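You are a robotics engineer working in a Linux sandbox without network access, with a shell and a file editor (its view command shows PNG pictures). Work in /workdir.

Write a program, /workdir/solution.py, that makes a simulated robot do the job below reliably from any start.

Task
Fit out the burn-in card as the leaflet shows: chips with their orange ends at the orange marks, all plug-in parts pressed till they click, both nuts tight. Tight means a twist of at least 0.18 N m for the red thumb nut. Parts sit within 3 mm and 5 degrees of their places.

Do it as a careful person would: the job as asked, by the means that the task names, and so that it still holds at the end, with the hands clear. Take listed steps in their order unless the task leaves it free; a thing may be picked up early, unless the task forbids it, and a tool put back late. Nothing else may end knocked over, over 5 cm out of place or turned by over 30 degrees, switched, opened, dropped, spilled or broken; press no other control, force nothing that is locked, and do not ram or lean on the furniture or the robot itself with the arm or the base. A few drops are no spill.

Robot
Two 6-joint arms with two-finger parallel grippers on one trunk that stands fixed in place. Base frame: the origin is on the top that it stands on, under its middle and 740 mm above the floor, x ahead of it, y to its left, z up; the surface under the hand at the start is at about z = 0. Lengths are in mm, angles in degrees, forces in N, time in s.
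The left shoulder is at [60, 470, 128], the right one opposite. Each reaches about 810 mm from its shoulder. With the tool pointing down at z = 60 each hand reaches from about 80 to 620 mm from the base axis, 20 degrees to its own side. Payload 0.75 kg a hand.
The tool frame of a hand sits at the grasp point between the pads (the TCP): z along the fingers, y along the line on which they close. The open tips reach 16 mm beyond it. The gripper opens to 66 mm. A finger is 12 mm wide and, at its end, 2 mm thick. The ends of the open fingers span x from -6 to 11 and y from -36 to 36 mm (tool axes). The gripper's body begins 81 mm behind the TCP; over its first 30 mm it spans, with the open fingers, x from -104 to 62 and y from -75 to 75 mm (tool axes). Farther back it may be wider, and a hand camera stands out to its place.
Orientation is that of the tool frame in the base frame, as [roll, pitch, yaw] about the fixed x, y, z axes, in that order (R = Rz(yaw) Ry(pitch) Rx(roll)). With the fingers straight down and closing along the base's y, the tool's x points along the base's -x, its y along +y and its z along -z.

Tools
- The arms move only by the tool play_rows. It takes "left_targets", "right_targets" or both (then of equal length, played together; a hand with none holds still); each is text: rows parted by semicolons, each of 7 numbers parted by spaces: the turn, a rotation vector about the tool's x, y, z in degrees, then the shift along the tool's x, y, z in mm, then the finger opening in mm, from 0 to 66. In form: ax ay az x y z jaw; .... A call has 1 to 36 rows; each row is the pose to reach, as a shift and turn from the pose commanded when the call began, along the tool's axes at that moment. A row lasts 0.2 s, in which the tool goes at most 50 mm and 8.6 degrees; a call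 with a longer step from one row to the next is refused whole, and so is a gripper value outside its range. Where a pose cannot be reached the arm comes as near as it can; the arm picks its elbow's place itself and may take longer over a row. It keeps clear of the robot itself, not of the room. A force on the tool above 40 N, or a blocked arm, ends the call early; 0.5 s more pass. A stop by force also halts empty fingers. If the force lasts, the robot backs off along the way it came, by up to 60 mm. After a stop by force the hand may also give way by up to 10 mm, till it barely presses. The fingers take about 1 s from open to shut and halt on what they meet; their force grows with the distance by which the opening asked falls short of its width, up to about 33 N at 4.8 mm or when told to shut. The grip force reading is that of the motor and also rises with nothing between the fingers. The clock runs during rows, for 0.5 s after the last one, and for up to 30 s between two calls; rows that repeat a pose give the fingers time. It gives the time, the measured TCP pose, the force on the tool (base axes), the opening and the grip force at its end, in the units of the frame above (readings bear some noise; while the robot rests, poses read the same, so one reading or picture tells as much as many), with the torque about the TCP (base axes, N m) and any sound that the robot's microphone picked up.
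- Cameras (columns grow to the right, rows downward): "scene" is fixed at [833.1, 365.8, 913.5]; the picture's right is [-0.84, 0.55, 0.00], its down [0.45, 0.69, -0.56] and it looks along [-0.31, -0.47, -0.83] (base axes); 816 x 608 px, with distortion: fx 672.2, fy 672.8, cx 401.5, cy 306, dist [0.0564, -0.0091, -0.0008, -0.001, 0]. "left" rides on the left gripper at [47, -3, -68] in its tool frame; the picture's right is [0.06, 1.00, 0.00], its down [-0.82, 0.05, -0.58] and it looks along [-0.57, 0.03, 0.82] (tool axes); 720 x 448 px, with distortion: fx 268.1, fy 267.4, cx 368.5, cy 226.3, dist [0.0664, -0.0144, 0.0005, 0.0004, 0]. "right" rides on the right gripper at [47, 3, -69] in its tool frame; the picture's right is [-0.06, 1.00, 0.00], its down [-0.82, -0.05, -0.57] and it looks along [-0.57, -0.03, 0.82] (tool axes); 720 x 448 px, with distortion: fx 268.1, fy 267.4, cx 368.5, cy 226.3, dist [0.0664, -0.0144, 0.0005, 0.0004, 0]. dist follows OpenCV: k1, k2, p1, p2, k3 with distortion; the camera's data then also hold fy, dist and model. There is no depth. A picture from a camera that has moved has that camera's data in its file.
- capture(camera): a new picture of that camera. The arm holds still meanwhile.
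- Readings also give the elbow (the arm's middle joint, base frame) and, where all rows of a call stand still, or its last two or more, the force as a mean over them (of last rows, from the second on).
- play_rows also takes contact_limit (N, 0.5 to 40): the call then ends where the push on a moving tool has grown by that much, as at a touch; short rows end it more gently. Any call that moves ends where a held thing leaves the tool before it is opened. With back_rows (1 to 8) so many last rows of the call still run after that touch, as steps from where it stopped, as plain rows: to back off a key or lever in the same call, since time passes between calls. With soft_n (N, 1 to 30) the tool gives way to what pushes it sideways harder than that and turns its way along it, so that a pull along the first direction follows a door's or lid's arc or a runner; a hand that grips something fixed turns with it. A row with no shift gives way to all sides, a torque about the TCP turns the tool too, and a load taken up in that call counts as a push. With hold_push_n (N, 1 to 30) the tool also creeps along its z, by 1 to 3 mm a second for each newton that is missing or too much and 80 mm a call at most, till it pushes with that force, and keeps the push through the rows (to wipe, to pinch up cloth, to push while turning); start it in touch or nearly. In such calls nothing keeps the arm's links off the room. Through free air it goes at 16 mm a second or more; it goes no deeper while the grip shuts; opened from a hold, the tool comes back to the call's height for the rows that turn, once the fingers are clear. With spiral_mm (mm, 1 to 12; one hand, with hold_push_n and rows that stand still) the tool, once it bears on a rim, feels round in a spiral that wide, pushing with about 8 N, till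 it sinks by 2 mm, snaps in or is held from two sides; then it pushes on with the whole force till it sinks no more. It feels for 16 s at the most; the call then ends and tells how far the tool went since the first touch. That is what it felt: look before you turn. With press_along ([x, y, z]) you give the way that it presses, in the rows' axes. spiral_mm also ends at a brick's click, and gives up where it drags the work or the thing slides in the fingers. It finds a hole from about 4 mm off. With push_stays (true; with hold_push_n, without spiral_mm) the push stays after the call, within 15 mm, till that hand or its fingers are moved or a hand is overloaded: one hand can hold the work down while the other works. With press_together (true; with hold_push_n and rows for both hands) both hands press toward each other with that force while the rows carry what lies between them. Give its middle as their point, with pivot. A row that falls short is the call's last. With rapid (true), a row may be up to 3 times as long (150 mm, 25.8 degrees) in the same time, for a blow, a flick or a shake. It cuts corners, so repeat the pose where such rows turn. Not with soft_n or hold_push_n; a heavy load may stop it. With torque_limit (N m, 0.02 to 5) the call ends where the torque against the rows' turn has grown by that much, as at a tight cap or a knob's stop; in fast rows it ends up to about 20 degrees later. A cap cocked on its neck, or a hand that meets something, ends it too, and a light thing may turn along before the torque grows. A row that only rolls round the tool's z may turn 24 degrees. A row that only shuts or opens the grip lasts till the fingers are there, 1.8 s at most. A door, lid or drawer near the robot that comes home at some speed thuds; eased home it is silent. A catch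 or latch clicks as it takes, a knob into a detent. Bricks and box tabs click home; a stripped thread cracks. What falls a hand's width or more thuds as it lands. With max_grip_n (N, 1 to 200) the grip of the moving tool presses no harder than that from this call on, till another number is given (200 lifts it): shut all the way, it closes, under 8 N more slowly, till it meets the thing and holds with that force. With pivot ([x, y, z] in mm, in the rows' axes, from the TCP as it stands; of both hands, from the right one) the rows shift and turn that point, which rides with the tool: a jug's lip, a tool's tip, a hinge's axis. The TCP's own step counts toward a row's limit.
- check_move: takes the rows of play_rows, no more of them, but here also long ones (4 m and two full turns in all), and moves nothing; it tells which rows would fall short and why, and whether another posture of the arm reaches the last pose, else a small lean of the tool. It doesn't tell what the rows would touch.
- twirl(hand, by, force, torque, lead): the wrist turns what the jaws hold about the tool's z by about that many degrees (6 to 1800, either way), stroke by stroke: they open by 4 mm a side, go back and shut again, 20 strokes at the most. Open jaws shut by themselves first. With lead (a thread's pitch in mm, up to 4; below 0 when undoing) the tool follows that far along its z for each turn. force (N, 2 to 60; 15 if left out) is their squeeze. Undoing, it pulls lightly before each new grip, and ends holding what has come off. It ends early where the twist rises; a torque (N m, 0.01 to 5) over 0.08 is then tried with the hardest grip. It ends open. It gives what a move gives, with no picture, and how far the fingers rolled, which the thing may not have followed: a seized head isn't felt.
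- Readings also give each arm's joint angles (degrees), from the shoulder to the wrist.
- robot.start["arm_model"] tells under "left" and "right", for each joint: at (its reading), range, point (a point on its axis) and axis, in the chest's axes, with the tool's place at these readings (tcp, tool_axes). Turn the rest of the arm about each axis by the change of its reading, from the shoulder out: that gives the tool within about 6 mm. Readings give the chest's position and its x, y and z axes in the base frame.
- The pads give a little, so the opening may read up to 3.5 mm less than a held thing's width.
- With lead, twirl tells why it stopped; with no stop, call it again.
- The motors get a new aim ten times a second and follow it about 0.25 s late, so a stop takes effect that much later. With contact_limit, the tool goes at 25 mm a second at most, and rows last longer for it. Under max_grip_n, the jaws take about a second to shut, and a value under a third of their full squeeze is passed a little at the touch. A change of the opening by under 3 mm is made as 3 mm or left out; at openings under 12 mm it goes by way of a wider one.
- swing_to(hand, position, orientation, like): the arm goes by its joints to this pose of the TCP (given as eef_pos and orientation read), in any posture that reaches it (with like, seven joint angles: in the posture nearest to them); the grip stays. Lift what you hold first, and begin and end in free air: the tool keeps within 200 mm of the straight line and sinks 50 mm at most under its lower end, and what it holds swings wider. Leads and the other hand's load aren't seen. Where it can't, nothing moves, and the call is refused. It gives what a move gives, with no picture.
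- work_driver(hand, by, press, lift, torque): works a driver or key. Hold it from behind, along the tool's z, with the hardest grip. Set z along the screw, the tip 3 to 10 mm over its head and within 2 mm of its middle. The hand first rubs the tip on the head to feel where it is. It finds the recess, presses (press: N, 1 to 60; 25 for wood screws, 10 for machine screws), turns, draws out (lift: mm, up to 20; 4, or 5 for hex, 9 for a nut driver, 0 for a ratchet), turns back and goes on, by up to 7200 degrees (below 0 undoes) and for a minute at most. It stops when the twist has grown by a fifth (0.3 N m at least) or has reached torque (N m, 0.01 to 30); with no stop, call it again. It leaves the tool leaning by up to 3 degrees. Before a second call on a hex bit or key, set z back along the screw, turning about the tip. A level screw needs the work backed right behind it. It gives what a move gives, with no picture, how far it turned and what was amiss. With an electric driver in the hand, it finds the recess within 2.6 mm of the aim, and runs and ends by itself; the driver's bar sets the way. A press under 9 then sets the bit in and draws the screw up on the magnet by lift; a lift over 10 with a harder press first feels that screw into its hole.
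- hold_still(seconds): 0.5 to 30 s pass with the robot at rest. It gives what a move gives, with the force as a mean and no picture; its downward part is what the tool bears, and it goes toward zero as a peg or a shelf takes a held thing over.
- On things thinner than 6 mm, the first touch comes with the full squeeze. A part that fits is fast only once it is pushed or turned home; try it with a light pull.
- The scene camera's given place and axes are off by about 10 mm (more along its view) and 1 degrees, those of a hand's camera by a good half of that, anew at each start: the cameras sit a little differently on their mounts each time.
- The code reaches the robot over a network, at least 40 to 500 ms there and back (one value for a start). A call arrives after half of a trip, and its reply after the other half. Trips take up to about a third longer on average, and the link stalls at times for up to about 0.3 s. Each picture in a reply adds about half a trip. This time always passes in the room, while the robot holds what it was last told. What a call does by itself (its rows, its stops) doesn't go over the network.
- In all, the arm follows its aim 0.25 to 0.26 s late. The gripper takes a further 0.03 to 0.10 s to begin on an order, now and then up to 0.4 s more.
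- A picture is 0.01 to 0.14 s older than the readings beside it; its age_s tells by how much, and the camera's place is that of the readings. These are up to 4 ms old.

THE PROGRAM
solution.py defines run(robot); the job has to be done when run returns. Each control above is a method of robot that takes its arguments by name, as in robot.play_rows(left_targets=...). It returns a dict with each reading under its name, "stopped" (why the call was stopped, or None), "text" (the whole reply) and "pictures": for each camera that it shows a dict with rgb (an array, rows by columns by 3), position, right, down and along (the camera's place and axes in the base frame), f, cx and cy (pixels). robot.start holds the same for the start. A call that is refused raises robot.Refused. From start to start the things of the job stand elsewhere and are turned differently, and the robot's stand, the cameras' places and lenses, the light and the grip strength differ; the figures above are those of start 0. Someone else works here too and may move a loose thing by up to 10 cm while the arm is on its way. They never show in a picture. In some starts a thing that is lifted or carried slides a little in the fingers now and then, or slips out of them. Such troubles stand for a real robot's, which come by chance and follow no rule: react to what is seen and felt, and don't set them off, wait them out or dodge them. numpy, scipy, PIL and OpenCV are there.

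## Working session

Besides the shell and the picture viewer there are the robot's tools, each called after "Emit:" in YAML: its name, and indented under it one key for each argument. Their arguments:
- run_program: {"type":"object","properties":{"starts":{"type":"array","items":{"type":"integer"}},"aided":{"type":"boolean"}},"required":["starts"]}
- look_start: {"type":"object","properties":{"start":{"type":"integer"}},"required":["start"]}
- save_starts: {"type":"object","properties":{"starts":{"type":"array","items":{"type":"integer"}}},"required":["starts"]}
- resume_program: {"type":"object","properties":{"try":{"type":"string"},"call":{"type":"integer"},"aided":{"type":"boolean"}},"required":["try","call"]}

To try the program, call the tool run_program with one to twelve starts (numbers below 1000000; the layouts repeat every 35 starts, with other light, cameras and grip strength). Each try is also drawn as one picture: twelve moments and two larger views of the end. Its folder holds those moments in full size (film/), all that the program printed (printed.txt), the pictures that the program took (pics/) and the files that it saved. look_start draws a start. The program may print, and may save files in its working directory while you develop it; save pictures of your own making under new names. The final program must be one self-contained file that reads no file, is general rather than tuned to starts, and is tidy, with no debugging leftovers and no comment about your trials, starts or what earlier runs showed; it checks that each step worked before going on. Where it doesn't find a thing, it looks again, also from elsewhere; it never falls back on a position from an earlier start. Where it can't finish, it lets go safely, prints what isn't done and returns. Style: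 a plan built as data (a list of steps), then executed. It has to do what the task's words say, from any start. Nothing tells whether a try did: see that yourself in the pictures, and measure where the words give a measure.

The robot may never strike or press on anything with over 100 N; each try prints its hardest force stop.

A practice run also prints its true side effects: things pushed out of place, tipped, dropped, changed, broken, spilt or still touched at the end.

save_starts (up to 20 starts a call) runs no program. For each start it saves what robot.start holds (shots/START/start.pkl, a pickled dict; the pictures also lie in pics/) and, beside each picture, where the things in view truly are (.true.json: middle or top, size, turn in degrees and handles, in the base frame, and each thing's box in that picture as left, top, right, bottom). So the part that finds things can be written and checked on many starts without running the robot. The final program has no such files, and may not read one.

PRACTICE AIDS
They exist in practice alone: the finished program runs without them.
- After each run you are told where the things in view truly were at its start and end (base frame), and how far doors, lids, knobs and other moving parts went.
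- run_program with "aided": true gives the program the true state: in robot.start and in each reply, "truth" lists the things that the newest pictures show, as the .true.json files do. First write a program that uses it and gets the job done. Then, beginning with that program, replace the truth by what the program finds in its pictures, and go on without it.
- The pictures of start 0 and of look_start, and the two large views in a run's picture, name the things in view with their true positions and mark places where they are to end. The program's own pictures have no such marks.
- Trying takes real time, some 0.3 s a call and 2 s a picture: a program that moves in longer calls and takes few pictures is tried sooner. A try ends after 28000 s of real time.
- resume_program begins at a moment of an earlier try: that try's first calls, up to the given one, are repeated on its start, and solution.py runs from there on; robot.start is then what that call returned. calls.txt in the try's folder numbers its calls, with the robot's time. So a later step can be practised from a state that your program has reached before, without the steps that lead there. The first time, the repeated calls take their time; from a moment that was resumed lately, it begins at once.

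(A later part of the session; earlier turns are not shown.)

```bash
cd /workdir; cat src/00_head.py src/10_geom.py src/20_kin.py src/60_arm.py
```

```text
"""Fits out the burn-in card: chips, heat sinks, clamp bar, thumb nuts and plug-in parts.

The card's known shape calibrates the arms and the cameras. Parts are found by colour and
measured by fitting boxes to their edges. A planner chooses hands and grasps, and turns or
passes on a part by way of the table where one grasp will not do.

Lengths are in mm, angles in degrees, and poses are 4 x 4 matrices in the base frame.
"""
import collections
import contextlib
import copy
import functools
import itertools
from dataclasses import dataclass, field

import cv2
import numpy as np
from scipy.optimize import least_squares
from scipy.spatial.transform import Rotation


# ---------------------------------------------------------------- geometry

X, Y, Z = np.eye(3)
CORNERS = np.array(list(itertools.product((-.5, .5), repeat=3)))


def unit(v):
    return v / np.maximum(np.linalg.norm(v, axis=-1, keepdims=True), 1e-12)


def shift(x, y=None, z=None):
    """Pose(s) of a pure translation, from a vector or from three numbers."""
    v = np.asarray(x if y is None else (x, y, z), float)
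    pose = np.zeros(v.shape[:-1] + (4, 4)) + np.eye(4)
    pose[..., :3, 3] = v
    return pose


def turn(axis, angle):
    """Pose(s) of a turn about axis 0, 1 or 2."""
    a = np.radians(np.asarray(angle, float))
    i, j = (axis + 1) % 3, (axis + 2) % 3
    pose = np.zeros(a.shape + (4, 4)) + np.eye(4)
    pose[..., i, i] = pose[..., j, j] = np.cos(a)
    pose[..., j, i] = np.sin(a)
    pose[..., i, j] = -np.sin(a)
    return pose


def twist(v):
    """Pose(s) from a shift and a rotation vector, six numbers each."""
    v = np.asarray(v, float)
    pose = shift(v[..., :3])
    pose[..., :3, :3] = Rotation.from_rotvec(v[..., 3:].reshape(-1, 3), degrees=True).as_matrix().reshape(v.shape[:-1] + (3, 3))
    return pose


def untwist(pose):
    turned = Rotation.from_matrix(pose[..., :3, :3]).as_rotvec(degrees=True)
    return np.concatenate([pose[..., :3, 3], turned], -1)


def frame(x, y, z, origin=(0, 0, 0)):
    pose = shift(origin)
    pose[:3, :3] = Rotation.from_matrix(np.column_stack([x, y, z])).as_matrix()
    return pose


def inv(pose):
    out = np.zeros(pose.shape) + np.eye(4)
    out[..., :3, :3] = np.swapaxes(pose[..., :3, :3], -1, -2)
    out[..., :3, 3] = -(out[..., :3, :3] @ pose[..., :3, 3:])[..., 0]
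    return out


def carry(pose, points):
    """Points moved by one pose, or by each pose of a stack."""
    points = np.asarray(points, float)
    if pose.ndim == 2:
        return points @ pose[:3, :3].T + pose[:3, 3]
    return points @ np.swapaxes(pose[..., :3, :3], -1, -2) + pose[..., None, :3, 3]


def nudge(pose, v):
    """The pose(s) shifted, and turned about their own origin, along the base axes."""
    out = twist(v) @ pose
    out[..., :3, 3] = pose[..., :3, 3] + np.asarray(v)[..., :3]
    return out


def offset(pose, other):
    """The nudge that brings a pose to the other one."""
    v = untwist(other @ inv(pose))
    v[..., :3] = other[..., :3, 3] - pose[..., :3, 3]
    return v


def apart(pose, other):
    """Distance and angle between two poses."""
    v = offset(pose, other)
    return np.linalg.norm(v[..., :3], axis=-1), np.linalg.norm(v[..., 3:], axis=-1)


def heading(v):
    return np.degrees(np.arctan2(v[..., 1], v[..., 0]))


# ---------------------------------------------------------------- kinematics

JOINT_AXES = (2, 1, 1, 2, 1, 2)
LINKS = shift([(0, 0, 0), (59.55, 0, 300), (0, 0, 200), (0, 0, 100), (0, 0, 0), (0, 0, 199.75)])
JOINT_LOW = np.array([-100, -40, 19, -150, 8, -170.])
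JOINT_HIGH = np.array([100, 68, 160, 150, 122, 170.])


def joint_frames(shoulder, q):
    """The frame of each joint after its turn, and last that of the tool."""
    pose, frames = shift(shoulder), []
    for k, axis in enumerate(JOINT_AXES):
        frames.append(pose @ turn(axis, q[..., k]))
        pose = frames[-1] @ LINKS[k]
    return frames + [pose]


def forward(shoulder, q):
    return joint_frames(shoulder, q)[-1]


def inverse(shoulder, tool):
    """Joint angles (elbow up, wrist unflipped) for tool pose(s); NaN where out of reach."""
    wrist = (tool @ inv(LINKS[5]))[..., :3, 3] - shoulder
    upper, fore = np.linalg.norm(LINKS[1, :3, 3]), LINKS[2, 2, 3] + LINKS[3, 2, 3]
    crook = np.arctan2(LINKS[1, 0, 3], LINKS[1, 2, 3])
    span = np.linalg.norm(wrist, axis=-1)
    with np.errstate(invalid="ignore"):
        lift = np.arccos((upper ** 2 + span ** 2 - fore ** 2) / (2 * upper * span))
        bend = np.arccos((span ** 2 - upper ** 2 - fore ** 2) / (2 * upper * fore))
    q = [heading(wrist), np.degrees(np.arccos(wrist[..., 2] / span) - lift - crook), np.degrees(bend + crook)]
    rest = inv(turn(2, q[0]) @ turn(1, q[1] + q[2])) @ tool
    q += [heading(rest[..., :3, 2]), np.degrees(np.arccos(np.clip(rest[..., 2, 2], -1, 1))),
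          np.degrees(np.arctan2(rest[..., 2, 1], -rest[..., 2, 0]))]
    return np.stack(q, -1)


def within_limits(q, margin=0.):
    return ((q >= JOINT_LOW + margin) & (q <= JOINT_HIGH - margin)).all(-1)


def jacobian(shoulder, q):
    """The tool's nudge for one degree of each joint, as columns."""
    return offset(forward(shoulder, q), forward(shoulder, q + .01 * np.eye(6))).T / .01


def joints_near(shoulder, q, tool):
    """Refines coarse joint angles by the finer reading of the tool's pose."""
    slopes = jacobian(shoulder, q)
    return q + slopes.T @ np.linalg.solve(slopes @ slopes.T + .05 * np.eye(6), offset(forward(shoulder, q), tool))


# ---------------------------------------------------------------- moving an arm

SHOULDER = np.eye(6)[1]
CRUISE = 40.  # no hand travels lower than this, in case something has been moved into its way


class Mishap(Exception):
    """Something went wrong that a fresh look and another try may put right."""


def read_pose(reply, side):
    pose = shift(reply[f"{side}_eef_pos"])
    pose[:3, :3] = Rotation.from_euler("xyz", reply[f"{side}_orientation"], degrees=True).as_matrix()
    return pose


class Arm:
    """One arm. `q` is what its joints read and `aim` what they were last told; friction keeps the two apart."""
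    STIFFNESS = np.array([72, 255, 240, 70, 70, 10.4])  # N m per radian
    LAGS = np.array([[-.17, -.2, -.9, -.17, -.2, -.17], [.17, 0, .05, .17, .2, .17]])  # falling, rising
    LEEWAY = np.array([[.3, 1, .8, .3, .4, .3], [.3, .3, .5, .3, .4, .3]])  # how far the true lags may differ
    RELUCTANCE = np.array([1.5, .05, 30, .05, .05, .05])  # to use a joint for fine moves

    def __init__(self, robot, side):
        self.robot, self.side = robot, side
        self.signs = np.array([-1, 1, 1, -1, 1, -1] if side == "left" else [1] * 6)
        self.shoulder = np.add(robot.start["chest position"], robot.start["arm_model"][side]["point"][1])
        mount = inv(read_pose(robot.start, side)) @ View(robot.start["pictures"][side]).pose
        self.model = Calibration(self.shoulder, mount)
        self.lags, self.jaw, self.clicked = self.LAGS.copy(), OPEN, False
        self.part = self.held_width = None
        self.grasped = self.hold = None  # the part's pose in the tool's frame: as it was taken, and as it was last seen
        self.read(robot.start)
        self.lose_aim()

    @property
    def tool(self):
        return self.model.tool(self.q)

    def read(self, reply):
        coarse = np.delete(reply[f"{self.side}_joint angles"], 2) * self.signs
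        self.q = joints_near(self.shoulder, coarse, read_pose(reply, self.side))
        self.width = reply[f"{self.side}_grip_width"]
        self.force = np.array(reply[f"{self.side}_ft_force"])
        self.stopped = reply["stopped"]
        self.listen(reply)

    def listen(self, reply):
        """A part snaps as it goes home, and pops if it comes out again."""
        sounds = str(reply.get("heard"))
        if "snap" in sounds or "pop" in sounds:
            self.clicked = sounds.rfind("snap") > sounds.rfind("pop")

    def lag(self, q, rising):
        """How far the aim has to lead each joint. Raising the arm takes the more, the farther it reaches out."""
        load = np.sin(np.radians(np.cumsum(q[[1, 2, 4]]) + (11, 0, 0))) @ (.56, .3, .1)
        return np.where(rising, self.lags[1], self.lags[0]) - np.where(rising, .5, 2.9) * max(load, .1) * SHOULDER

    def learn_lag(self, steps):
        """Adapts to the lag that is left after a move through free air."""
        surprise = (self.aim - self.q - self.lag(self.q, steps > 0)).clip(-.5, .5) * (np.abs(steps) > .02)
        self.lags[(steps > 0).astype(int), range(6)] += (.5 + .4 * SHOULDER) * surprise
        self.lags = self.lags.clip(self.LAGS - self.LEEWAY, self.LAGS + self.LEEWAY)

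    def slack(self):
        """The aim at which the arm stays where it is and pushes on nothing."""
        return self.q + (self.lag(self.q, True) + self.lag(self.q, False)) / 2

    def lose_aim(self):
        self.aim, self.aim_known = self.slack(), False

    def regain_aim(self):
        """Rows count from the aim, so after a stop it is set outright. For free air only."""
        if not self.aim_known:
            aim = np.clip(self.aim, JOINT_LOW, JOINT_HIGH)
            pose = forward(self.shoulder, aim)
            self.read(self.robot.swing_to(
                hand=self.side, position=pose[:3, 3].tolist(), like=np.insert(aim * self.signs, 2, 0).tolist(),
                orientation=Rotation.from_matrix(pose[:3, :3]).as_euler("xyz", degrees=True).tolist()))
            self.aim, self.aim_known = aim, not self.stopped

    def play(self, aims, jaw=None, rest=0, **options):
        """Plays a row for each aim, with more put in where one would be too long, and rests for some rows."""
        self.jaw = self.jaw if jaw is None else float(np.clip(jaw, 0, OPEN))
        aims = np.vstack([self.aim, aims, *[aims[-1]] * rest])
        poses = forward(self.shoulder, aims)
        distance, angle = apart(poses[:-1], poses[1:])
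        steps = np.abs(np.diff(aims, axis=0))
        turning = np.where(steps[:, :5].any(1), angle / 8.4, steps[:, 5] / 23)  # a pure roll may be faster
        counts = np.ceil(np.maximum(distance / 49, turning)).astype(int).clip(1)
        aims = np.vstack([np.linspace(a, b, n + 1)[1:] for a, b, n in zip(aims, aims[1:], counts)])
        for chunk in np.split(aims, range(36, len(aims), 36)):
            moves = untwist(inv(forward(self.shoulder, self.aim)) @ forward(self.shoulder, chunk))
            rows = ";".join(" ".join(f"{v:.3f}" for v in (*move[3:], *move[:3], self.jaw)) for move in moves)
            self.read(self.robot.play_rows(**{f"{self.side}_targets": rows}, **options))
            self.aim = chunk[-1]
            if self.stopped:
                self.lose_aim()
                raise Mishap(f"the {self.side} arm was stopped: {self.stopped}")

    def ease(self, aim, rows=2, rest=2):
        self.play(np.linspace(self.aim, aim, rows + 1)[1:], rest=rest)

    def grip(self, jaw, squeeze=200):
        self.play([self.aim], jaw, max_grip_n=squeeze)

    def paced(self, path, speed):
        """Rows along a path of joint angles, `speed` mm a row at most, starting and ending gently."""
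        distance, angle = apart(forward(self.shoulder, path[:-1]), forward(self.shoulder, path[1:]))
        effort = np.maximum.reduce([distance / speed, angle / min(8, speed / 2), np.abs(np.diff(path, axis=0)).max(1) / 10])
        done = np.concatenate([[0], np.cumsum(effort)])
        count = int(np.ceil(done[-1] + 1))
        pace = np.minimum(1, (np.minimum(np.arange(count), np.arange(count)[::-1]) + 1) / 2)
        marks = np.cumsum(pace) / pace.sum() * done[-1]
        return np.column_stack([np.interp(marks, done, column) for column in path.T])

    def reaches(self, q):
        return ((q > np.minimum(JOINT_LOW, self.q) - 1.5) & (q < np.maximum(JOINT_HIGH, self.q) + 1.5)).all()

    def follow(self, path, speed, jaw=None):
        """Takes the joints along a path, each aim leading by the lag that friction causes."""
        if not (np.isfinite(path).all() and self.reaches(path[-1])):
            raise Mishap(f"the {self.side} arm cannot reach that far")
        rows = self.paced(np.vstack([self.q, path]), speed)
        steps, lag, aims = np.diff(np.vstack([self.q, rows]), axis=0), self.aim - self.q, []
        for row, step in zip(rows, steps):
            kept = lag.clip(self.lag(row, False) - .3, self.lag(row, True) + .3)
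            lag = np.where(np.abs(step) < .02, kept, self.lag(row, step > 0))
            aims.append(row + lag)
        self.play(aims, jaw, rest=1)
        if (np.array(apart(self.tool, self.model.tool(rows[-1]))) > (22, 6)).any():
            self.lose_aim()
            raise Mishap(f"the {self.side} arm did not get where it was sent")

    def glide(self, tool, speed):
        """Moves the tool in a straight line."""
        start = self.tool
        self.follow(self.model.joints(nudge(start, np.linspace(0, 1, 9)[1:, None] * offset(start, tool))), speed)

    def rise(self, height, speed=12.):
        """Lifts the tool: straight up where the arm can, else by the shoulder."""
        above = shift(0, 0, height) @ self.tool
        if within_limits(self.model.joints(above)):
            self.glide(above, speed)
        else:
            self.follow([self.q + height / self.slopes(TIP)[2, 1] * SHOULDER], speed)

    def slopes(self, point):
        """The nudge of a point of the tool for one degree of each joint, as columns."""
        return offset(self.tool @ shift(point), self.model.tool(self.q + .01 * np.eye(6)) @ shift(point)).T / .01

    def step(self, steps, rows=2):
        """Moves some joints by small angles, and leaves the aims of the others as they are."""
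        goal = self.q + steps
        self.ease(np.where(steps == 0, self.aim, goal + self.lag(goal, steps > 0)), rows)

    def trim(self, tool, point, tolerance=.25, turning=.6):
        """Sets the wrist so that lowering the shoulder will bring a point of the tool to where that pose has it.

        Wrist and shoulder are the joints that make small moves best. `turning` counts a degree of heading in mm.
        """
        weights = np.array([1, 1, 1, .15, .15, turning])
        for _ in range(5):
            slopes = weights[:, None] * self.slopes(point)
            error = weights * offset(self.tool @ shift(point), tool @ shift(point))
            steps = np.linalg.solve(slopes.T @ slopes + np.diag(self.RELUCTANCE ** 2), slopes.T @ error)
            steps *= (np.abs(steps) * np.linalg.norm(slopes, axis=0) > tolerance) * (1 - SHOULDER)
            if not steps.any():
                break
            self.step(steps)
            self.learn_lag(steps)

    def height(self, point):
        return carry(self.tool, point)[2]

    def lower(self, height, point):
        """Lowers a point of the tool by the shoulder alone, to a height or till it is held up. Gives how far it stays above."""
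        stalls = 0
        while (drop := self.height(point) - height) > .9 and stalls < 2:
            stage = drop / np.ceil(drop / 8)
            self.step(stage / -self.slopes(point)[2, 1] * SHOULDER, 3)
            stalls += self.height(point) - height > drop - stage / 3
        return drop

    def hang(self, height, point):
        """Brings a point of the tool to a height in free air: by the shoulder alone, and from above."""
        for _ in range(6):
            drop = self.height(point) - height
            if -1 < drop < .8 and self.aim[1] - self.q[1] > self.lag(self.q, True)[1] - .2:
                break
            drop -= 0 if 0 < drop < 3 else 1.2 if drop > 0 else 3
            steps = drop / -self.slopes(point)[2, 1] * SHOULDER
            self.step(steps, int(np.ceil(abs(drop) / 6)) + 1)
            self.learn_lag(steps)

    def approach(self, tool, point, height, jaw=None):
        """Sets the joints for a pose, except that the shoulder holds a point of the tool that high above it."""
        goal = self.model.joints(tool)
        for _ in range(3):
            if jaw in (None, self.jaw) and (np.abs(goal - self.q) < (.25, 90, .35, 2, 2, 2)).all():
                break
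            steps = goal + (height + 8) / self.slopes(point)[2, 1] * SHOULDER - self.q
            self.follow([self.q + steps], 12., jaw)
            self.learn_lag(steps)
        self.hang(carry(tool, point)[2] + height, point)

    def press(self, tool, force, point):
        """Pushes a point of the tool down with about that force, on the vertical through a pose."""
        q = self.model.joints(shift(0, 0, self.height(point) - carry(tool, point)[2]) @ tool)
        slopes = self.slopes(point)
        torques = np.degrees(-force * slopes[2]) / 1000
        self.ease(q + self.lag(q, np.linalg.solve(slopes, -np.eye(6)[2]) > 0) + np.degrees(torques / self.STIFFNESS), 3)

    def relax(self):
        """Takes the push off the tool and leaves it where it is."""
        self.ease(self.slack(), 3, 0)

    def hand_points(self, jaw=None):
        if self.part:
            return np.vstack([finger_points(self.width), carry(self.hold, self.part.kind.rims.points), self.part.kind.solid(self.hold)])
        jaw = self.width if jaw is None else jaw
        return finger_points(max(jaw, self.width), min(jaw, self.width))

    def travel(self, goal, space, jaw=None, margin=14):
        """Goes to joint angles, with the shoulder raised as far as it takes to pass over everything."""
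        if not self.reaches(goal):
            raise Mishap(f"the {self.side} arm cannot reach that far")
        straight, lifts, points = np.linspace(self.q, goal, 41), np.arange(0, 80, 2.), self.hand_points(jaw)
        raised = straight[:, None] - lifts[:, None] * SHOULDER
        frames = self.model.frames(raised)
        able = ((raised[..., 1] >= JOINT_LOW[1]) | (lifts == 0)) & (carry(frames[-1], points)[..., 2].min(-1) > CRUISE)
        for berth in (margin, 6, 2):
            free = able & (space.clearance(frames, points, berth) > 0)
            if free.any(1).all():
                break
        else:
            raise Mishap(f"there is no clear way for the {self.side} arm")
        needed = lifts[free.argmax(1)]
        apart_by = np.abs(np.arange(41)[:, None] - np.arange(41)).clip(1) - 1
        lift = (needed - apart_by * np.abs(goal - self.q).max() / 60).max(1).clip(0)
        lift = np.minimum(lift, np.where(free, lifts, 0).max(1))
        path = np.vstack([straight - lift[:, None] * SHOULDER, goal])
        if not self.aim_known:
            self.follow(np.linspace(self.q, path[0] - SHOULDER, 3), 20.)
            self.regain_aim()
        self.follow(np.vstack([np.linspace(a, b, 4)[1:] for a, b in zip([self.q, *path], path)]), 32. if self.part else 45., jaw)

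    def capture(self):
        """A picture from the hand's camera, at the pose that the calibration gives it."""
        reply = self.robot.capture(camera=self.side)
        self.listen(reply)
        view = View(reply["pictures"][self.side])
        view.q, view.opening = self.q, self.width
        self.place_view(view)
        return view

    def place_view(self, view):
        tool = self.model.tool(view.q)
        view.pose, view.free = tool @ self.model.mount(), np.ones_like(view.free)
        mask_fingers(view, tool, view.opening, 4 if self.model.finger_sights else 25)

    def viewpoints(self, target, distance, slants, space, margin):
        """Joint angles from which the camera sees the target past the fingers, and its lines of sight."""
        slant, azimuth, roll = (v.ravel() for v in np.meshgrid(slants, np.arange(0, 360, 20), np.arange(0, 360, 30)))
        sights = shift(target) @ turn(2, azimuth) @ turn(1, 180 - slant) @ turn(2, roll)
        q = self.model.joints(sights @ shift(0, 0, -distance) @ inv(SIGHT))
        good = within_limits(q, 3) & (q[:, 2] > 30) & (np.abs(q[:, 3]) < 80) & (q[:, 4] > 20)
        q, sights = q[good], sights[good]
        good = space.clearance(self.model.frames(q), self.hand_points(OPEN), margin) > 0
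        return q[good], sights[good, :3, 2]
```

```bash
cd /workdir; cat src/70_planner.py src/85_handling.py
```

```text
# ---------------------------------------------------------------- choosing hands and grasps

HOVER = 42.  # how high over a part the hand stops to look
GAPE = 10.  # how much wider than a part the fingers open
REGRASP_COST = 1.
PAD = np.array([(x, 0, z) for z in range(-20, 17) for x in range(-16, 17)
                if -1.5 - .36 * (16.5 - z) < x < 8.3 + .2 * (16.5 - z)])


def upward(pose):
    """That axis of a pose which points up most."""
    axis = np.abs(pose[2, :3]).argmax()
    return pose[:3, axis] * np.sign(pose[2, axis])


@dataclass
class Grasps:
    """Ways to hold a part: poses of the tool in the part's frame, the widths held, and how poor each hold is."""
    poses: np.ndarray
    widths: np.ndarray
    flaws: np.ndarray

    @staticmethod
    @functools.cache
    def of(kind):
        """A round part is held on the axis about which the wrist rolls, others by the middle of the fingertips."""
        poses, widths, flaws = [], [], []
        step, tip = (5, TIP * Z) if kind.sides > 4 else (15, TIP)
        sideways = (0,) if kind.sides > 4 else range(-60, 61, 15) if kind is BAR else (-3, 0, 3)
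        for axis in kind.closings:
            across, along = np.delete(np.eye(3), axis, 0)
            face = kind.size * (1, max(np.tan(np.pi / kind.sides), .4), 1) / 2 + 1e-6
            for way, angle, u, v in itertools.product((1, -1), range(0, 360, step), sideways, (-3, 0, 2, 6)):
                closing = way * np.eye(3)[axis]
                pose = frame(np.cross(closing, along), closing, along, u * across + v * along) @ turn(1, angle) @ shift(-tip)
                pad = carry(pose, PAD)
                pad = pad[(np.abs(pad) < face).all(1)]
                if len(pad) >= 35 and (np.abs(carry(pose, HAND_BODY)) > kind.size / 2 + 12).any(1).all():
                    poses.append(pose)
                    widths.append(kind.size[axis])
                    flaws.append(.6 * (1 - ramp(len(pad), 35, 170)) + .04 * np.linalg.norm(pad.mean(0)[:2]))
        return Grasps(np.array(poses), np.array(widths), np.array(flaws))

    @staticmethod
    def pokes(kind):
        """Poses of the shut fingertips on a part's top, with their lower corner at its middle."""
        yaw, lean = (v.ravel() for v in np.meshgrid(np.arange(0, 360, 15), np.arange(-45, 46, 5)))
        corner = TIP - 4 * np.sign(lean)[:, None] * X
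        poses = shift(0, 0, kind.solid(np.eye(4))[:, 2].max()) @ turn(2, yaw) @ turn(1, 180 + lean) @ shift(-corner)
        return Grasps(poses, 0 * yaw, .1 * np.abs(np.sin(np.radians(yaw))))


def hold_costs(arm, space, poses, grasps, lean_cost, among=True):
    """How awkward each grasp is at each pose of a part; infinite where the arm cannot take it."""
    ups = np.array([upward(pose) for pose in poses])
    costs = np.full((len(poses), len(grasps.poses)), np.inf)
    closing, pointing = (np.einsum("pi,pij,gj->pg", ups, poses[:, :3, :3], grasps.poses[:, :3, axis]) for axis in (1, 2))
    for width in np.unique(grasps.widths):
        which, how = np.nonzero((np.abs(closing) < .2) & (pointing < -.45) & (grasps.widths == width) & among)
        tools = poses[which] @ grasps.poses[how]
        q = arm.model.joints(tools)
        which, how, tools, q = (column[within_limits(q, 2)] for column in (which, how, tools, q))
        above = arm.model.joints(shift(HOVER * ups[which]) @ tools)
        good = within_limits(above, 2) & (np.abs(q - above).max(1) < 40)
        which, how, q, above = which[good], how[good], q[good], above[good]
        frames, fingers = arm.model.frames(q), finger_points(min(width + GAPE, OPEN), width)
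        room = space.clearance(frames, fingers, 2)
        strain = (ramp(np.minimum(q[:, 2], above[:, 2]), 45, 20) ** 2 + ramp(np.minimum(q[:, 4], above[:, 4]), 30, 8)
                  + .5 * ramp(np.abs(q[:, 3]), 60, 150) + .2 * ramp(np.abs(q[:, 5]), 90, 170))
        lean, slant = (np.degrees(np.arccos(np.clip(-frames[-1][:, 2, :3] @ way, -1, 1))) for way in (Z, unit(Z - .58 * X)))
        cramped = space.above(carry(frames[-1], fingers), 5) < -3
        awkward = .4 * cramped + .6 * strain + lean_cost * ((lean / 45) ** 2 + (q[:, 3] / 90) ** 2) + .1 * (slant / 45) ** 2
        costs[which, how] = np.where(room > 0, awkward, np.inf)
    return costs + grasps.flaws / 2


def resting_poses(kind, spots, rests):
    """The poses in which a part may be set down at each spot, given the ways in which it is to lie."""
    yaws = np.arange(0, 180, 5) if kind is BAR else np.arange(0, 360, 30)
    ways = kind.set_on((turn(2, yaws)[:, None] @ rests).reshape(-1, 4, 4), 0)
    return (shift(spots)[:, None] @ ways).reshape(-1, 4, 4)


@dataclass
class Move:
    """One carry of a part: the grasp in its frame, and the pose that it is brought to."""
    arm: Arm
    grasp: np.ndarray
    width: float
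    place: np.ndarray
    final: bool
    cost: float


def plan_move(arms, space, part, goals, places, lean_cost):
    """The first carry of the cheapest series that brings a part to one of the goals, or None.

    The part may be set down at `places` on its way, to be taken anew by the same hand or the other.
    """
    kind, grasps = part.kind, Grasps.of(part.kind)
    count = len(grasps.poses)

    def costs(poses, leaning=.25, among=np.ones(2 * count, bool)):
        return np.hstack([hold_costs(arm, space, poses, grasps, leaning, among[k * count:][:count])
                          for k, arm in enumerate(arms)]).astype(np.float32)

    def move(state, place, final, cost):
        twin = kind.equals[starts[:, state].argmin()]
        return Move(arms[state // count], twin @ grasps.poses[state % count], grasps.widths[state % count],
                    place @ inv(twin), final, cost)

    starts, ends = costs(part.pose @ kind.equals), costs(goals, lean_cost)
    first, last = starts.min(0), ends.min(0)
    state = (first + last).argmin()
    best = move(state, goals[ends[:, state].argmin()], True, (first + last)[state])
    useful = np.isfinite(first) | np.isfinite(last)
    handy = np.tile(grasps.flaws < np.median(grasps.flaws), 2)
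    table = np.full((len(places), 2 * count), np.inf, np.float32)
    for regrasps, among in ((1, useful), (3, handy & ~useful)):
        if not len(places) or best.cost <= first.min() + last.min() + min(regrasps, 2) * REGRASP_COST + .6:
            break
        table = np.minimum(table, np.vstack([costs(some, among=among) for some in np.split(places, range(36, len(places), 36))]))
        onward = last
        for _ in range(regrasps):
            onward = table + (table + np.minimum(last, onward.reshape(-1, 2 * count).min(0))).min(1, keepdims=True) + REGRASP_COST
        totals = first + onward
        place, state = np.unravel_index(totals.argmin(), totals.shape)
        if totals[place, state] < best.cost:
            best = move(state, places[place], False, totals[place, state])
    return best if np.isfinite(best.cost) else None


# ---------------------------------------------------------------- picking up and setting down


def centred(hold, grasp):
    """A part's pose in the hand once the pads have squared and centred it, given the grasp that was meant."""
    slide = offset(inv(grasp), hold)
    return nudge(inv(grasp), slide * (1, 0, 1, 0, 1, 0))


def descend(arm, tool, up, depth, point=TIP):
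    """Takes a point of the tool down along `up` to a pose, in stages that are short enough for the shoulder's arc.

    Gives how far it has stayed above it.
    """
    stray = depth * np.linalg.norm(unit(arm.slopes(point)[:3, 1]) + up)
    for height in np.linspace(depth, 0, int(stray / 2.4) + 2)[1:]:
        goal = shift(height * up) @ tool
        arm.trim(goal, point, .6)
        if arm.lower(carry(goal, point)[2], point) > 2.5:
            break
    return arm.height(point) - carry(tool, point)[2]


def pick(bench, part, move):
    """Takes a part, aiming by a last look at it."""
    arm, up = bench.use(move.arm.side), upward(part.pose)
    arm.travel(arm.model.joints(shift(HOVER * up) @ part.pose @ move.grasp), bench.space(), OPEN)
    view = arm.capture()
    check_neighbours(bench, view, part)
    if (seen := measure(bench, part, view)) is None:
        part.oriented = False
        raise Mishap(f"the {part.kind.name} is not where it was")
    tool = seen @ move.grasp
    depth = part.kind.solid(seen)[:, 2].max() - carry(tool, finger_points(0))[:, 2].min()
    arm.approach(tool, TIP, depth + 4, move.width + GAPE)
    left = descend(arm, tool, up, depth)
    LOG.append(dict(tag="note", what="pick", error=offset(tool @ shift(TIP), arm.tool @ shift(TIP)), depth=depth))
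    if left > 2.5:
        part.oriented = False
        raise Mishap(f"the fingers met something beside the {part.kind.name}")
    arm.grip(0)
    if not -5 < arm.width - move.width < 2.5:
        arm.grip(max(arm.width, move.width) + GAPE)
        part.oriented = False
        raise Mishap(f"the fingers did not close on the {part.kind.name} as they should")
    arm.part, arm.held_width, arm.clicked = part, move.width, False
    arm.grasped = arm.hold = centred(inv(arm.tool) @ seen, move.grasp)
    bench.parts.remove(part)
    if part.kind is BAR and 12 < seen[2, 3] < 30 and not bench.fixtures:
        bench.fixtures.append(BAR.solid(shift(0, 0, -BAR.size[2]) @ seen))  # its supports
    arm.glide(shift(HOVER * up) @ tool, 12)


def sight_hold(arm, view):
    """Measures how the part sits between the fingers. It is taken to have slid only where that fits clearly better."""
    kind, tool = arm.part.kind, arm.tool
    if arm.width < arm.held_width - 5:
        raise Mishap(f"the {kind.name} has slipped out of the fingers")
    view, axes = view.unmasked(view.pose), np.kron(np.eye(2), tool[:3, :3])

    def fit(hold, spread):
        return fit_edges([view], kind.edges, tool @ hold, axes @ np.diag(spread) ** 2 @ axes.T, (4, 3, 2, 2), least=4.)

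    if kind is BAR:
        slid = inv(tool) @ slide_bar([view], fit(arm.grasped, [1.5, .5, 1.5, .5, 1, .5]).pose, 45)
        arm.grasped = slid if abs((inv(arm.grasped) @ slid)[0, 3]) > 2.5 else arm.grasped
    slides = [(x, 0, z, 0, angle, 0) for x, z, angle in steps_around(1, (4, 4, 5)) * (2.5, 2.5, 1.5 if kind is BAR else 5)]
    holds = nudge(arm.grasped, np.array(slides))
    likeliest = np.argsort(-match(view, kind, tool @ holds)[0])[:8]
    held = fit(arm.grasped, [1.5, .5, 1.5, .5, 1, .5])
    slid = max((fit(hold, [2, .5, 2, .5, 4, .5]) for hold in [arm.grasped, *holds[likeliest]]), key=lambda fit: fit.hits)
    LOG.append(dict(tag="hold", kind=kind.name, was=arm.grasped, hold=inv(tool) @ held.pose, slid=inv(tool) @ slid.pose, tool=tool, hits=[(f.hits, f.seen) for f in (held, slid)]))
    if slid.hits > 1.2 * held.hits + 3 and slid.share > .45:
        arm.grasped = arm.hold = inv(tool) @ slid.pose
    else:
        arm.hold = inv(tool) @ held.pose if held.share > .35 else arm.grasped


def sight_card(bench, arm, view):
    """Where the card stands by a picture from close by, in the arm's own reckoning."""
    solids = [part.solid() for part in bench.parts] + ([arm.part.kind.solid(arm.tool @ arm.hold)] if arm.part else [])
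    views = [view.without(solids)]
    fit = fit_edges(views, card_edges, bench.card, [1.5, 1.5, 1.5, .3, .3, .4], (7, 5, 3, 2, 2))
    if fit.share < .55:
        starts = [bench.card @ shift(x, y, 0) @ turn(2, yaw / 3) for x, y, yaw in steps_around(7, (2, 2, 1))]
        fit = best_fit(views, card_edges, starts, [6, 6, 1.5, .3, .3, 2], (10, 7, 5, 3, 2, 2), .65)
    LOG.append(dict(tag="cardfit", pose=fit.pose, hits=fit.hits, seen=fit.seen))
    if fit.share < .5 or fit.hits < 12:
        bench.card_lost = True
        raise Mishap("the card is not where it was")
    if (np.array(apart(level(fit.pose), bench.card)) > (3.5, 1)).any():
        bench.move_card(fit.pose)
    return fit.pose


def foot_of(arm):
    """The middle of the held part's lower face, in the tool's frame."""
    pose = arm.tool @ arm.hold
    up = upward(pose)
    return carry(inv(arm.tool), pose[:3, 3] + up * ((arm.part.kind.solid(pose) - pose[:3, 3]) @ up).min())


def bring(bench, arm, place, height):
    """Carries the held part to some height over a place."""
    arm.travel(arm.model.joints(shift(0, 0, height) @ place @ inv(arm.hold)), bench.space())


def let_go(bench, arm, pose):
    """Opens the fingers and lifts the hand off the part, which is left at that pose."""
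    part = arm.part
    arm.relax()
    arm.grip(arm.held_width + GAPE - 2)
    arm.part, part.pose = None, pose
    bench.parts.append(part)
    arm.rise(HOVER - 5, 8)
    return part


def set_down(bench, arm, place):
    """Stands the held part on the table or a tray."""
    bring(bench, arm, place, HOVER)
    sight_hold(arm, arm.capture())
    tool, foot = place @ inv(arm.hold), foot_of(arm)
    arm.approach(tool, foot, 6)
    arm.trim(tool, foot, 1.2)
    left = arm.lower(carry(tool, foot)[2] - 5, foot) - 5
    LOG.append(dict(tag="down", error=offset(tool, arm.tool), left=left))
    if left > 6:
        raise Mishap(f"something lies where the {arm.part.kind.name} was to be set down")
    return let_go(bench, arm, shift(offset(tool, arm.tool)[:3] * (1, 1, 0)) @ place)


def put_aside(bench, arm):
    """Sets the held part down wherever the hand can do so most easily."""
    part, space = arm.part, bench.space()
    sight_hold(arm, arm.capture())
    part.pose = arm.tool @ arm.hold
    places = bench.places(part, anyhow=True)
    grasp = Grasps(inv(arm.hold)[None], np.array([arm.held_width]), np.zeros(1))
    for lift in (0, 4, 10):
        costs = hold_costs(arm, space, shift(0, 0, lift) @ places, grasp, .25)[:, 0]
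        costs += apart(part.pose, places)[0] / 400 + (places[:, 2, 2] < .5) * (.3 + part.kind.squat)
        if np.isfinite(costs).any():
            return set_down(bench, arm, places[costs.argmin()])
    raise Mishap(f"there is nowhere to set the {part.kind.name} down")


def clear_away(bench, part, pose):
    """Moves an inspected part well away from a pose. Tells whether a hand could."""
    places = bench.places(part, anyhow=True)
    move = plan_move(list(bench.arms.values()), bench.space(part), part, places[apart(pose, places)[0] > 120], [], .25)
    if move:
        pick(bench, part, move)
        set_down(bench, move.arm, move.place)
    return bool(move)


def loose_parts(bench, pose):
    """The parts that are not fitted yet, nearest to a pose first."""
    return sorted((part for part in bench.parts if not part.site), key=lambda part: apart(part.pose, pose)[0])


def fetch(bench, kind, seat):
    """Brings a loose part into a hand in a grasp that suits a seat. Gives the arm, and the seat as that grasp turns it."""
    for part in loose_parts(bench, bench.card @ seat)[::-1]:
        if part.kind is not kind and bench.on_card(part.pose[:3, 3]):
            inspect(bench, part)
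            clear_away(bench, part, bench.card)
    loose = [part for part in loose_parts(bench, bench.card @ seat) if part.kind is kind]
    if not loose:
        raise Mishap(f"the {kind.name} is not to be found")
    loose = [part for part in loose if bench.on_card(part.pose[:3, 3])] or loose
    for part in loose:
        for _ in range(7):
            if not inspect(bench, part):
                if clear_away(bench, part, part.pose):
                    continue
                break
            goals = bench.card @ seat @ kind.equals
            moves = (plan_move(list(bench.arms.values()), bench.space(part), part, goals, bench.places(part, anyhow), 1.)
                     for anyhow in (False, True))
            move = next(filter(None, moves), None)
            LOG.append(dict(tag="move", kind=kind.name, pose=part.pose, move=move and (move.arm.side, move.grasp, move.width, move.place, move.final, move.cost)))
            if move is None:
                break
            pick(bench, part, move)
            if move.final:
                return move.arm, inv(bench.card) @ move.place
            set_down(bench, move.arm, move.place)
    for part in loose_parts(bench, loose[0].pose)[1:3]:
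        if part.kind is not BAR and apart(part.pose, loose[0].pose)[0] < 100:
            inspect(bench, part)
            if clear_away(bench, part, loose[0].pose):
                break
    raise Mishap(f"no hand can get at the {kind.name}")
```

```bash
cd /workdir; cat src/87_fitting.py src/88_nuts.py src/90_plan.py
```

```text
# ---------------------------------------------------------------- fitting parts to the card

GAP = 3.5  # how far over a rim or a stud a part is lined up
HOPS = ((0, 0), (0, 0), (1, 0), (-1, 0), (0, .9), (0, -.9), (1, .9), (-1, -.9), (1, -.9), (-1, .9), (2, 0), (-2, 0))
HELD_PUSHES, BARE_PUSHES = (14, 18, 21, 24), (12, 17, 21, 25, 28, 31, 34, 38)


def line_up(bench, arm, seat, rim):
    """Holds the part just over a rim that lies that high above its seat. Gives the tool's pose for the seat itself."""
    for _ in range(4):
        view, before = arm.capture(), arm.tool
        sight_hold(arm, view)
        tool = sight_card(bench, arm, view) @ seat @ inv(arm.hold)
        arm.approach(shift(0, 0, rim) @ tool, foot_of(arm), GAP)
        if apart(before, arm.tool)[0] < 4:
            return tool
    raise Mishap(f"the {arm.part.kind.name} does not line up with its place")


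def proud(arm, place):
    """How far the held part's highest corner is from being down at a place."""
    return (arm.part.kind.solid(arm.tool @ arm.hold) - arm.part.kind.solid(place))[:, 2].max()


def entries(bench, arm, seat, rim, push=0):
    """Lowers the held part past a rim, feeling for the way in. Yields its place whenever it seems to have entered."""
    depth = 4 if push else np.clip(rim - 4, 6, 11)
    bring(bench, arm, bench.card @ seat, rim + 22)
    for along, across in HOPS:
        tool, foot = line_up(bench, arm, seat, rim), foot_of(arm)
        place, floor, sideways = tool @ arm.hold, carry(tool, foot)[2], unit(tool[:3, 1] * (1, 1, 0))
        tool = shift(across * sideways + along * np.cross(sideways, Z) + rim * Z) @ tool
        arm.trim(tool, foot, turning=min(2, arm.part.kind.size[0] / 57))
        LOG.append(dict(tag="line", hop=(along, across), error=offset(tool @ shift(foot), arm.tool @ shift(foot))))
        arm.lower(floor + rim - depth, foot)
        touch, aim = arm.height(foot) - floor, arm.aim
        LOG.append(dict(tag="touch", below=rim - touch, error=offset(tool @ shift(foot), arm.tool @ shift(foot))))
        if touch > rim + 5:
            arm.part.oriented = False
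            raise Mishap(f"the {arm.part.kind.name} meets something over its place")
        if push:
            arm.press(arm.tool, push, foot)
        sight_hold(arm, arm.capture())
        LOG.append(dict(tag="touch", below=rim - arm.height(foot) + floor, corner=rim - proud(arm, place), error=offset(tool @ shift(foot), arm.tool @ shift(foot)), clicked=arm.clicked))
        if arm.clicked or proud(arm, place) < rim - (.7 if push else .45 * depth):
            yield place
        arm.ease(aim, rest=0)
        arm.hang(floor + rim + GAP, foot)


def press_home(arm, point, pushes):
    """Presses harder and harder, till a click is heard, the tool strays, or the force nears that of a stop."""
    contact = arm.tool
    for force in pushes:
        if arm.clicked or np.linalg.norm(arm.force) > 35:
            break
        arm.press(contact, force, point)
        strayed = carry(arm.tool, point) - carry(contact, point)
        LOG.append(dict(tag="press", force=force, strayed=strayed, read=arm.force, clicked=arm.clicked))
        if np.linalg.norm(strayed[:2]) > 1.8 or strayed[2] < -8:
            break


def sight_seat(bench, arm, view, part, seat):
    """Measures a part on the card. Gives how it is nudged off its seat, or None where it is not there."""
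    card = sight_card(bench, arm, view)
    part.pose = card @ inv(bench.card) @ part.pose
    seen = measure(bench, part, view, (1.5, 1.5, .7, .5, .5, 2))
    part.pose = bench.card @ inv(card) @ (part.pose if seen is None else seen)
    LOG.append(dict(tag="off", error=None if seen is None else offset(card @ seat, seen)))
    return None if seen is None else offset(card @ seat, seen)


def check_seat(bench, part, seat, views):
    """Sees that a part sits right, by the last picture or else by new ones. If it does not, it counts as loose."""
    for fresh in (not views, True, True):
        if fresh:
            look_anew(bench, part.pose[:3, 3], 150, views)
        part.pose = bench.card @ seat
        off = sight_seat(bench, bench.active, views[-1], part, seat)
        if off is not None and np.linalg.norm(off[:3]) < 2.5 and np.linalg.norm(off[3:5 + (part.kind is not NUT)]) < 4:
            return
    bench.done.discard(part.site)
    part.site, part.oriented = None, False
    raise Mishap(f"the {part.kind.name} does not sit right")


def tamp(bench, part):
    """Presses a part that stands in its socket with the shut fingertips. Tells whether it clicked."""
    pokes, arms = Grasps.pokes(part.kind), list(bench.arms.values())
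    costs = np.array([hold_costs(arm, bench.space(part), part.pose[None], pokes, 2.)[0] for arm in arms])
    which, how = np.unravel_index(costs.argmin(), costs.shape)
    arm, poke = bench.use(arms[which].side), inv(bench.card) @ part.pose @ pokes.poses[how]
    arm.travel(arm.model.joints(shift(0, 0, HOVER) @ bench.card @ poke), bench.space(), OPEN)
    tool, arm.clicked = sight_card(bench, arm, arm.capture()) @ poke, False
    arm.grip(0)
    arm.approach(tool, TIP, 6)
    arm.trim(tool, TIP, .5)
    left = arm.lower(carry(tool, TIP)[2] - 5, TIP) - 5
    LOG.append(dict(tag="note", what="tamp", left=left, lean=np.degrees(np.arccos(-tool[2, 2]))))
    if -3.5 < left < 4:
        with contextlib.suppress(Mishap):  # a stop by force does no harm here
            press_home(arm, TIP, BARE_PUSHES)
    arm.relax()
    arm.rise(HOVER, 8)
    return arm.clicked


def plug_in(bench, step):
    """Sets a part into its socket and presses it till it clicks."""
    arm, seat = fetch(bench, step.kind, step.seat)
    for place in entries(bench, arm, seat, step.rim, 10):
        with contextlib.suppress(Mishap):
            press_home(arm, foot_of(arm), HELD_PUSHES)
        left = proud(arm, place)
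        LOG.append(dict(tag="note", what="pressed", left=left, clicked=arm.clicked))
        if arm.clicked or left < step.rim - 2:
            part = let_go(bench, arm, shift(0, 0, 0 if arm.clicked else left) @ bench.card @ seat)
            if not (arm.clicked or tamp(bench, part)):
                part.oriented = False
                break
            part.pose, part.site = bench.card @ seat, step.name
            return
    raise Mishap(f"the {step.kind.name} does not click into {step.name}")


def lay_on(bench, step):
    """Lowers a part over what is to keep it in place, lets go, and sees that it sits right."""
    arm, seat = fetch(bench, step.kind, step.seat)
    for place in entries(bench, arm, seat, step.rim):
        foot, tool = foot_of(arm), place @ inv(arm.hold)
        if (left := arm.height(foot) - carry(tool, foot)[2]) > 10:
            descend(arm, tool, Z, left, foot)
        arm.lower(carry(tool, foot)[2] - 3, foot)
        LOG.append(dict(tag="note", what="laid", left=proud(arm, place), error=offset(place, arm.tool @ arm.hold)))
        if offset(place, arm.tool @ arm.hold)[2] < 2.5:
            part = let_go(bench, arm, bench.card @ seat)
            check_seat(bench, part, seat, [arm.capture()])
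            part.site, part.seat = step.name, seat
            return
    raise Mishap(f"the {step.kind.name} does not go down at {step.name}")


def check_sinks(bench, _):
    """Nothing holds the heat sinks down yet, and later they cannot be put right."""
    for part in [part for part in bench.parts if part.kind is SINK and part.site]:
        check_seat(bench, part, part.seat, [])


# ---------------------------------------------------------------- turning the nuts

ROLL = np.eye(6)[5]
STROKE = (-160., 160.)  # of the wrist's roll
FREE_STROKES = 6  # bring a nut to just over the bar; with both there, the bar stays level as they are tightened
TIGHT = .38  # N m at the wrist, whose own friction takes up to a quarter of that
AXLE = TIP * Z  # the point between the fingertips that the roll leaves in place
AXLE_HEIGHT = 81.5  # there the pads cover a nut all its way down, and clear the bar


def stand_over(bench, nut):
    """Sets open fingers around a nut on its stud, as upright as an arm can, with the wrist's roll on the stud's axis."""
    lean, azimuth = (v.ravel() for v in np.meshgrid(np.arange(0, 21, 2), np.arange(0, 360, 20)))
    stances = turn(2, azimuth) @ turn(1, 180 + lean) @ shift(-AXLE)
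    stud, space, options = (*STUDS[nut.site], AXLE_HEIGHT), bench.space(nut), []
    for arm in bench.arms.values():
        q = arm.model.joints(shift(carry(bench.card, stud)) @ stances) * (1 - ROLL)
        for k in np.nonzero(within_limits(q, 4))[0]:
            options.append((lean[k] + 25 * ramp(q[k, 2], 55, 20) ** 2 + 8 * ramp(q[k, 4], 30, 8), arm, q[k]))
    for _, arm, q in sorted(options, key=lambda option: option[0]):
        frames = arm.model.frames(q + np.arange(0, 360, 30)[:, None] * ROLL)
        if (space.clearance(frames, finger_points(NUT.size[0] + GAPE)[:1], 0) > 0).all():
            break
    else:
        raise Mishap("no hand can stand over the nut")
    arm, q = bench.use(arm.side), q + STROKE[0] * ROLL
    stance = shift(-carry(bench.card, stud)) @ arm.model.tool(q)
    arm.travel(q - 6 * SHOULDER, bench.space(), OPEN)
    tool = shift(carry(sight_card(bench, arm, arm.capture()), stud)) @ stance
    LOG.append(dict(tag="note", what="stance", side=arm.side, q=q, lean=np.degrees(np.arccos(np.clip(-tool[2, 2], -1, 1)))))
    arm.approach(tool, AXLE, 22, NUT.size[0] + GAPE)
    if descend(arm, tool, Z, 18, AXLE) > 4:
        raise Mishap("the fingers met something beside the nut")
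    arm.hang(carry(tool, AXLE)[2], AXLE)
    return arm, tool


def clasp(bench, arm, nut, squeeze):
    arm.grip(0, squeeze)
    if abs(arm.width - NUT.size[0]) > 5:
        if arm.width < NUT.size[0] / 2 and not nut.strokes:
            bench.forget(nut)
        unhand(arm)
        raise Mishap("the fingers did not close on the nut as they should")


def wind(arm, angle):
    """Rolls the wrist's aim to an angle. Gives the twist that is left in the joint, in N m."""
    arm.play([np.where(ROLL, angle, arm.aim)], rest=1)
    return np.radians(arm.aim - arm.q - arm.lag(arm.q, True))[5] * arm.STIFFNESS[5]


def unhand(arm):
    arm.play([np.where(ROLL, arm.q, arm.aim)])
    arm.grip(NUT.size[0] + GAPE - 2)


def wind_back(arm, tool):
    """Readies the open hand for another stroke."""
    wind(arm, STROKE[0])
    arm.hang(carry(tool, AXLE)[2], AXLE)
    arm.trim(tool, AXLE, .6, 0.)
    arm.hang(carry(tool, AXLE)[2], AXLE)


def run_down(bench, step):
    """Turns a nut down its stud, with a grip so light that it slips if the nut meets the bar early."""
    nut = bench.fitted(step.after)
    arm, tool = stand_over(bench, nut)
    while nut.strokes < FREE_STROKES:
        clasp(bench, arm, nut, 4)
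        LOG.append(dict(tag="note", what="stroke", width=arm.width, error=offset(tool @ shift(AXLE), arm.tool @ shift(AXLE))[:3]))
        nut.strokes += 1
        with contextlib.suppress(Mishap):
            wind(arm, STROKE[1])
        nut.strokes = FREE_STROKES if arm.stopped else nut.strokes
        unhand(arm)
        if nut.strokes < FREE_STROKES:
            wind_back(arm, tool)
    arm.rise(HOVER, 8)


def tighten(bench, step):
    """Turns a nut on in short steps, with the hardest grip, till it takes the full twist; and sees that it is down."""
    nut = bench.fitted(step.after)
    arm, tool = stand_over(bench, nut)
    for _ in range(8):
        clasp(bench, arm, nut, 200)
        twists = [0.]
        while twists[-1] < TIGHT and arm.aim[5] < STROKE[1]:
            onward = np.clip(45 * (TIGHT + .1 - twists[-1]), 4, 20) if len(twists) > 1 else 8
            twists.append(wind(arm, min(arm.aim[5] + onward, STROKE[1])))
        LOG.append(dict(tag="note", what="twists", twists=np.round(twists, 2).tolist(), error=offset(tool @ shift(AXLE), arm.tool @ shift(AXLE))[:3]))
        unhand(arm)
        if twists[-1] >= TIGHT:
            break
        wind_back(arm, tool)
    else:
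        raise Mishap("the nut does not get tight")
    arm.rise(HOVER, 8)
    nut.pose = bench.card @ step.seat
    off = sight_seat(bench, arm, arm.capture(), nut, step.seat)
    if off is not None and off[2] > 3:
        raise Mishap("the nut binds before it is down")


# ---------------------------------------------------------------- the plan

TRIES = 8  # for each step


@dataclass(eq=False)
class Step:
    """One line of the plan."""
    name: str
    action: callable
    kind: Kind = None
    seat: np.ndarray = None  # the pose of the fitted part in the card's frame
    rim: float = 0.  # how high over its seat the part meets what keeps it in place
    after: str = None  # the step whose work this one finishes

    def __str__(self):
        return f"{self.kind.name} at {self.name}" if self.kind else self.name


def seat_of(kind, place, foot, yaw=0):
    return shift(*place[:2], BOARD_Z + foot - kind.foot) @ turn(2, yaw)


def plugging(name, kind, foot=1.4, yaw=0):
    return Step(name, plug_in, kind, seat_of(kind, SOCKETS[name], foot, yaw), SOCKETS[name][4] - foot)


def laying(name, kind, place, foot, rim, yaw=0):
    """The heights of the part's foot and of the rim count from the board."""
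    return Step(name, lay_on, kind, seat_of(kind, place, foot, yaw), rim - foot)


def find_bearings(bench, _):
    bench.clear_view()
    bench.take_bearings()


def calibrate(bench, step):
    bench.calibrate(step.name.split()[1])


def find_all(bench, _):
    recognise(bench, list(survey(bench)))
    search(bench)


PLAN = [
    Step("find the card", find_bearings),
    Step("calibrate left arm", calibrate),
    Step("calibrate right arm", calibrate),
    Step("find the parts", find_all),
    *[plugging(name, CHIP, foot=.7) for name in ("U1", "U2", "U3", "U4")],
    *[laying(f"the top of {name}", SINK, SOCKETS[name], 10.4, 15.5) for name in ("U1", "U2", "U3", "U4")],
    Step("check the heat sinks", check_sinks),
    laying("the studs", BAR, np.mean(list(STUDS.values()), 0), 38.4, STUD_TOP - BOARD_Z, yaw=90),
    *[laying(name, NUT, place, 55.4, STUD_TOP - BOARD_Z) for name, place in STUDS.items()],
    *[Step(f"run the nut at {name} down", run_down, after=name) for name in ("S1", "S2")],
    *[Step(f"{verb} the nut at {name}", tighten, seat=seat_of(NUT, STUDS[name], 48.4), after=name)
      for verb in ("tighten", "retighten") for name in ("S2", "S1")],
    plugging("R1", YELLOW_LOAD),
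    plugging("R2", RED_LOAD),
    plugging("R3", WHITE_LOAD),
    plugging("R4", BLUE_LOAD),
    plugging("F1", FUSE, yaw=90),
    plugging("F2", FUSE, yaw=90),
    plugging("K1", RELAY, yaw=90),
    plugging("J1", PLUG),
    plugging("J2", PLUG),
]


def free_hands(bench):
    """Gets the hands empty and into free air."""
    arm = max(bench.arms.values(), key=lambda arm: (bool(arm.part), arm is bench.active))
    if arm.part:
        arm.relax()
        arm.grip(0)
        if arm.width < arm.held_width - 5:
            bench.lost.append((arm.tool @ arm.hold)[:3, 3])
            arm.part = None
    elif 10 < arm.width < OPEN - 5 and arm.jaw < arm.width - 3:
        arm.grip(arm.width + GAPE)
    if carry(arm.tool, TIP)[2] < STUD_TOP + 20:
        arm.rise(HOVER, 8)
    if bench.card_lost:
        bench.find_card_again()
    if arm.part:
        put_aside(bench, bench.use(arm.side))


def recover(bench):
    """Makes ready for another try."""
    if "find the card" in bench.done:
        free_hands(bench)
    if "find the parts" in bench.done:
        search(bench)


def withdraw(bench):
    """Sets down whatever is held, and parks both hands."""
    for _ in range(TRIES * ("find the card" in bench.done)):
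        with contextlib.suppress(Mishap, bench.robot.Refused):
            free_hands(bench)
            bench.use(None)
            return


def run(robot):
    bench, mishaps, troubled = Bench(robot), collections.Counter(), False
    while (undone := [step for step in PLAN if step.name not in bench.done]) and mishaps[undone[0]] < TRIES:
        step = undone[0]
        try:
            if troubled:
                recover(bench)
            troubled = False
            step.action(bench, step)
            bench.done.add(step.name)
        except (Mishap, robot.Refused) as mishap:
            print(f"{step}: {mishap}")
            mishaps[step], troubled = mishaps[step] + 1, True
    withdraw(bench)
    print("Not done: " + "; ".join(map(str, undone)) if undone else "The card is fitted out.")
```

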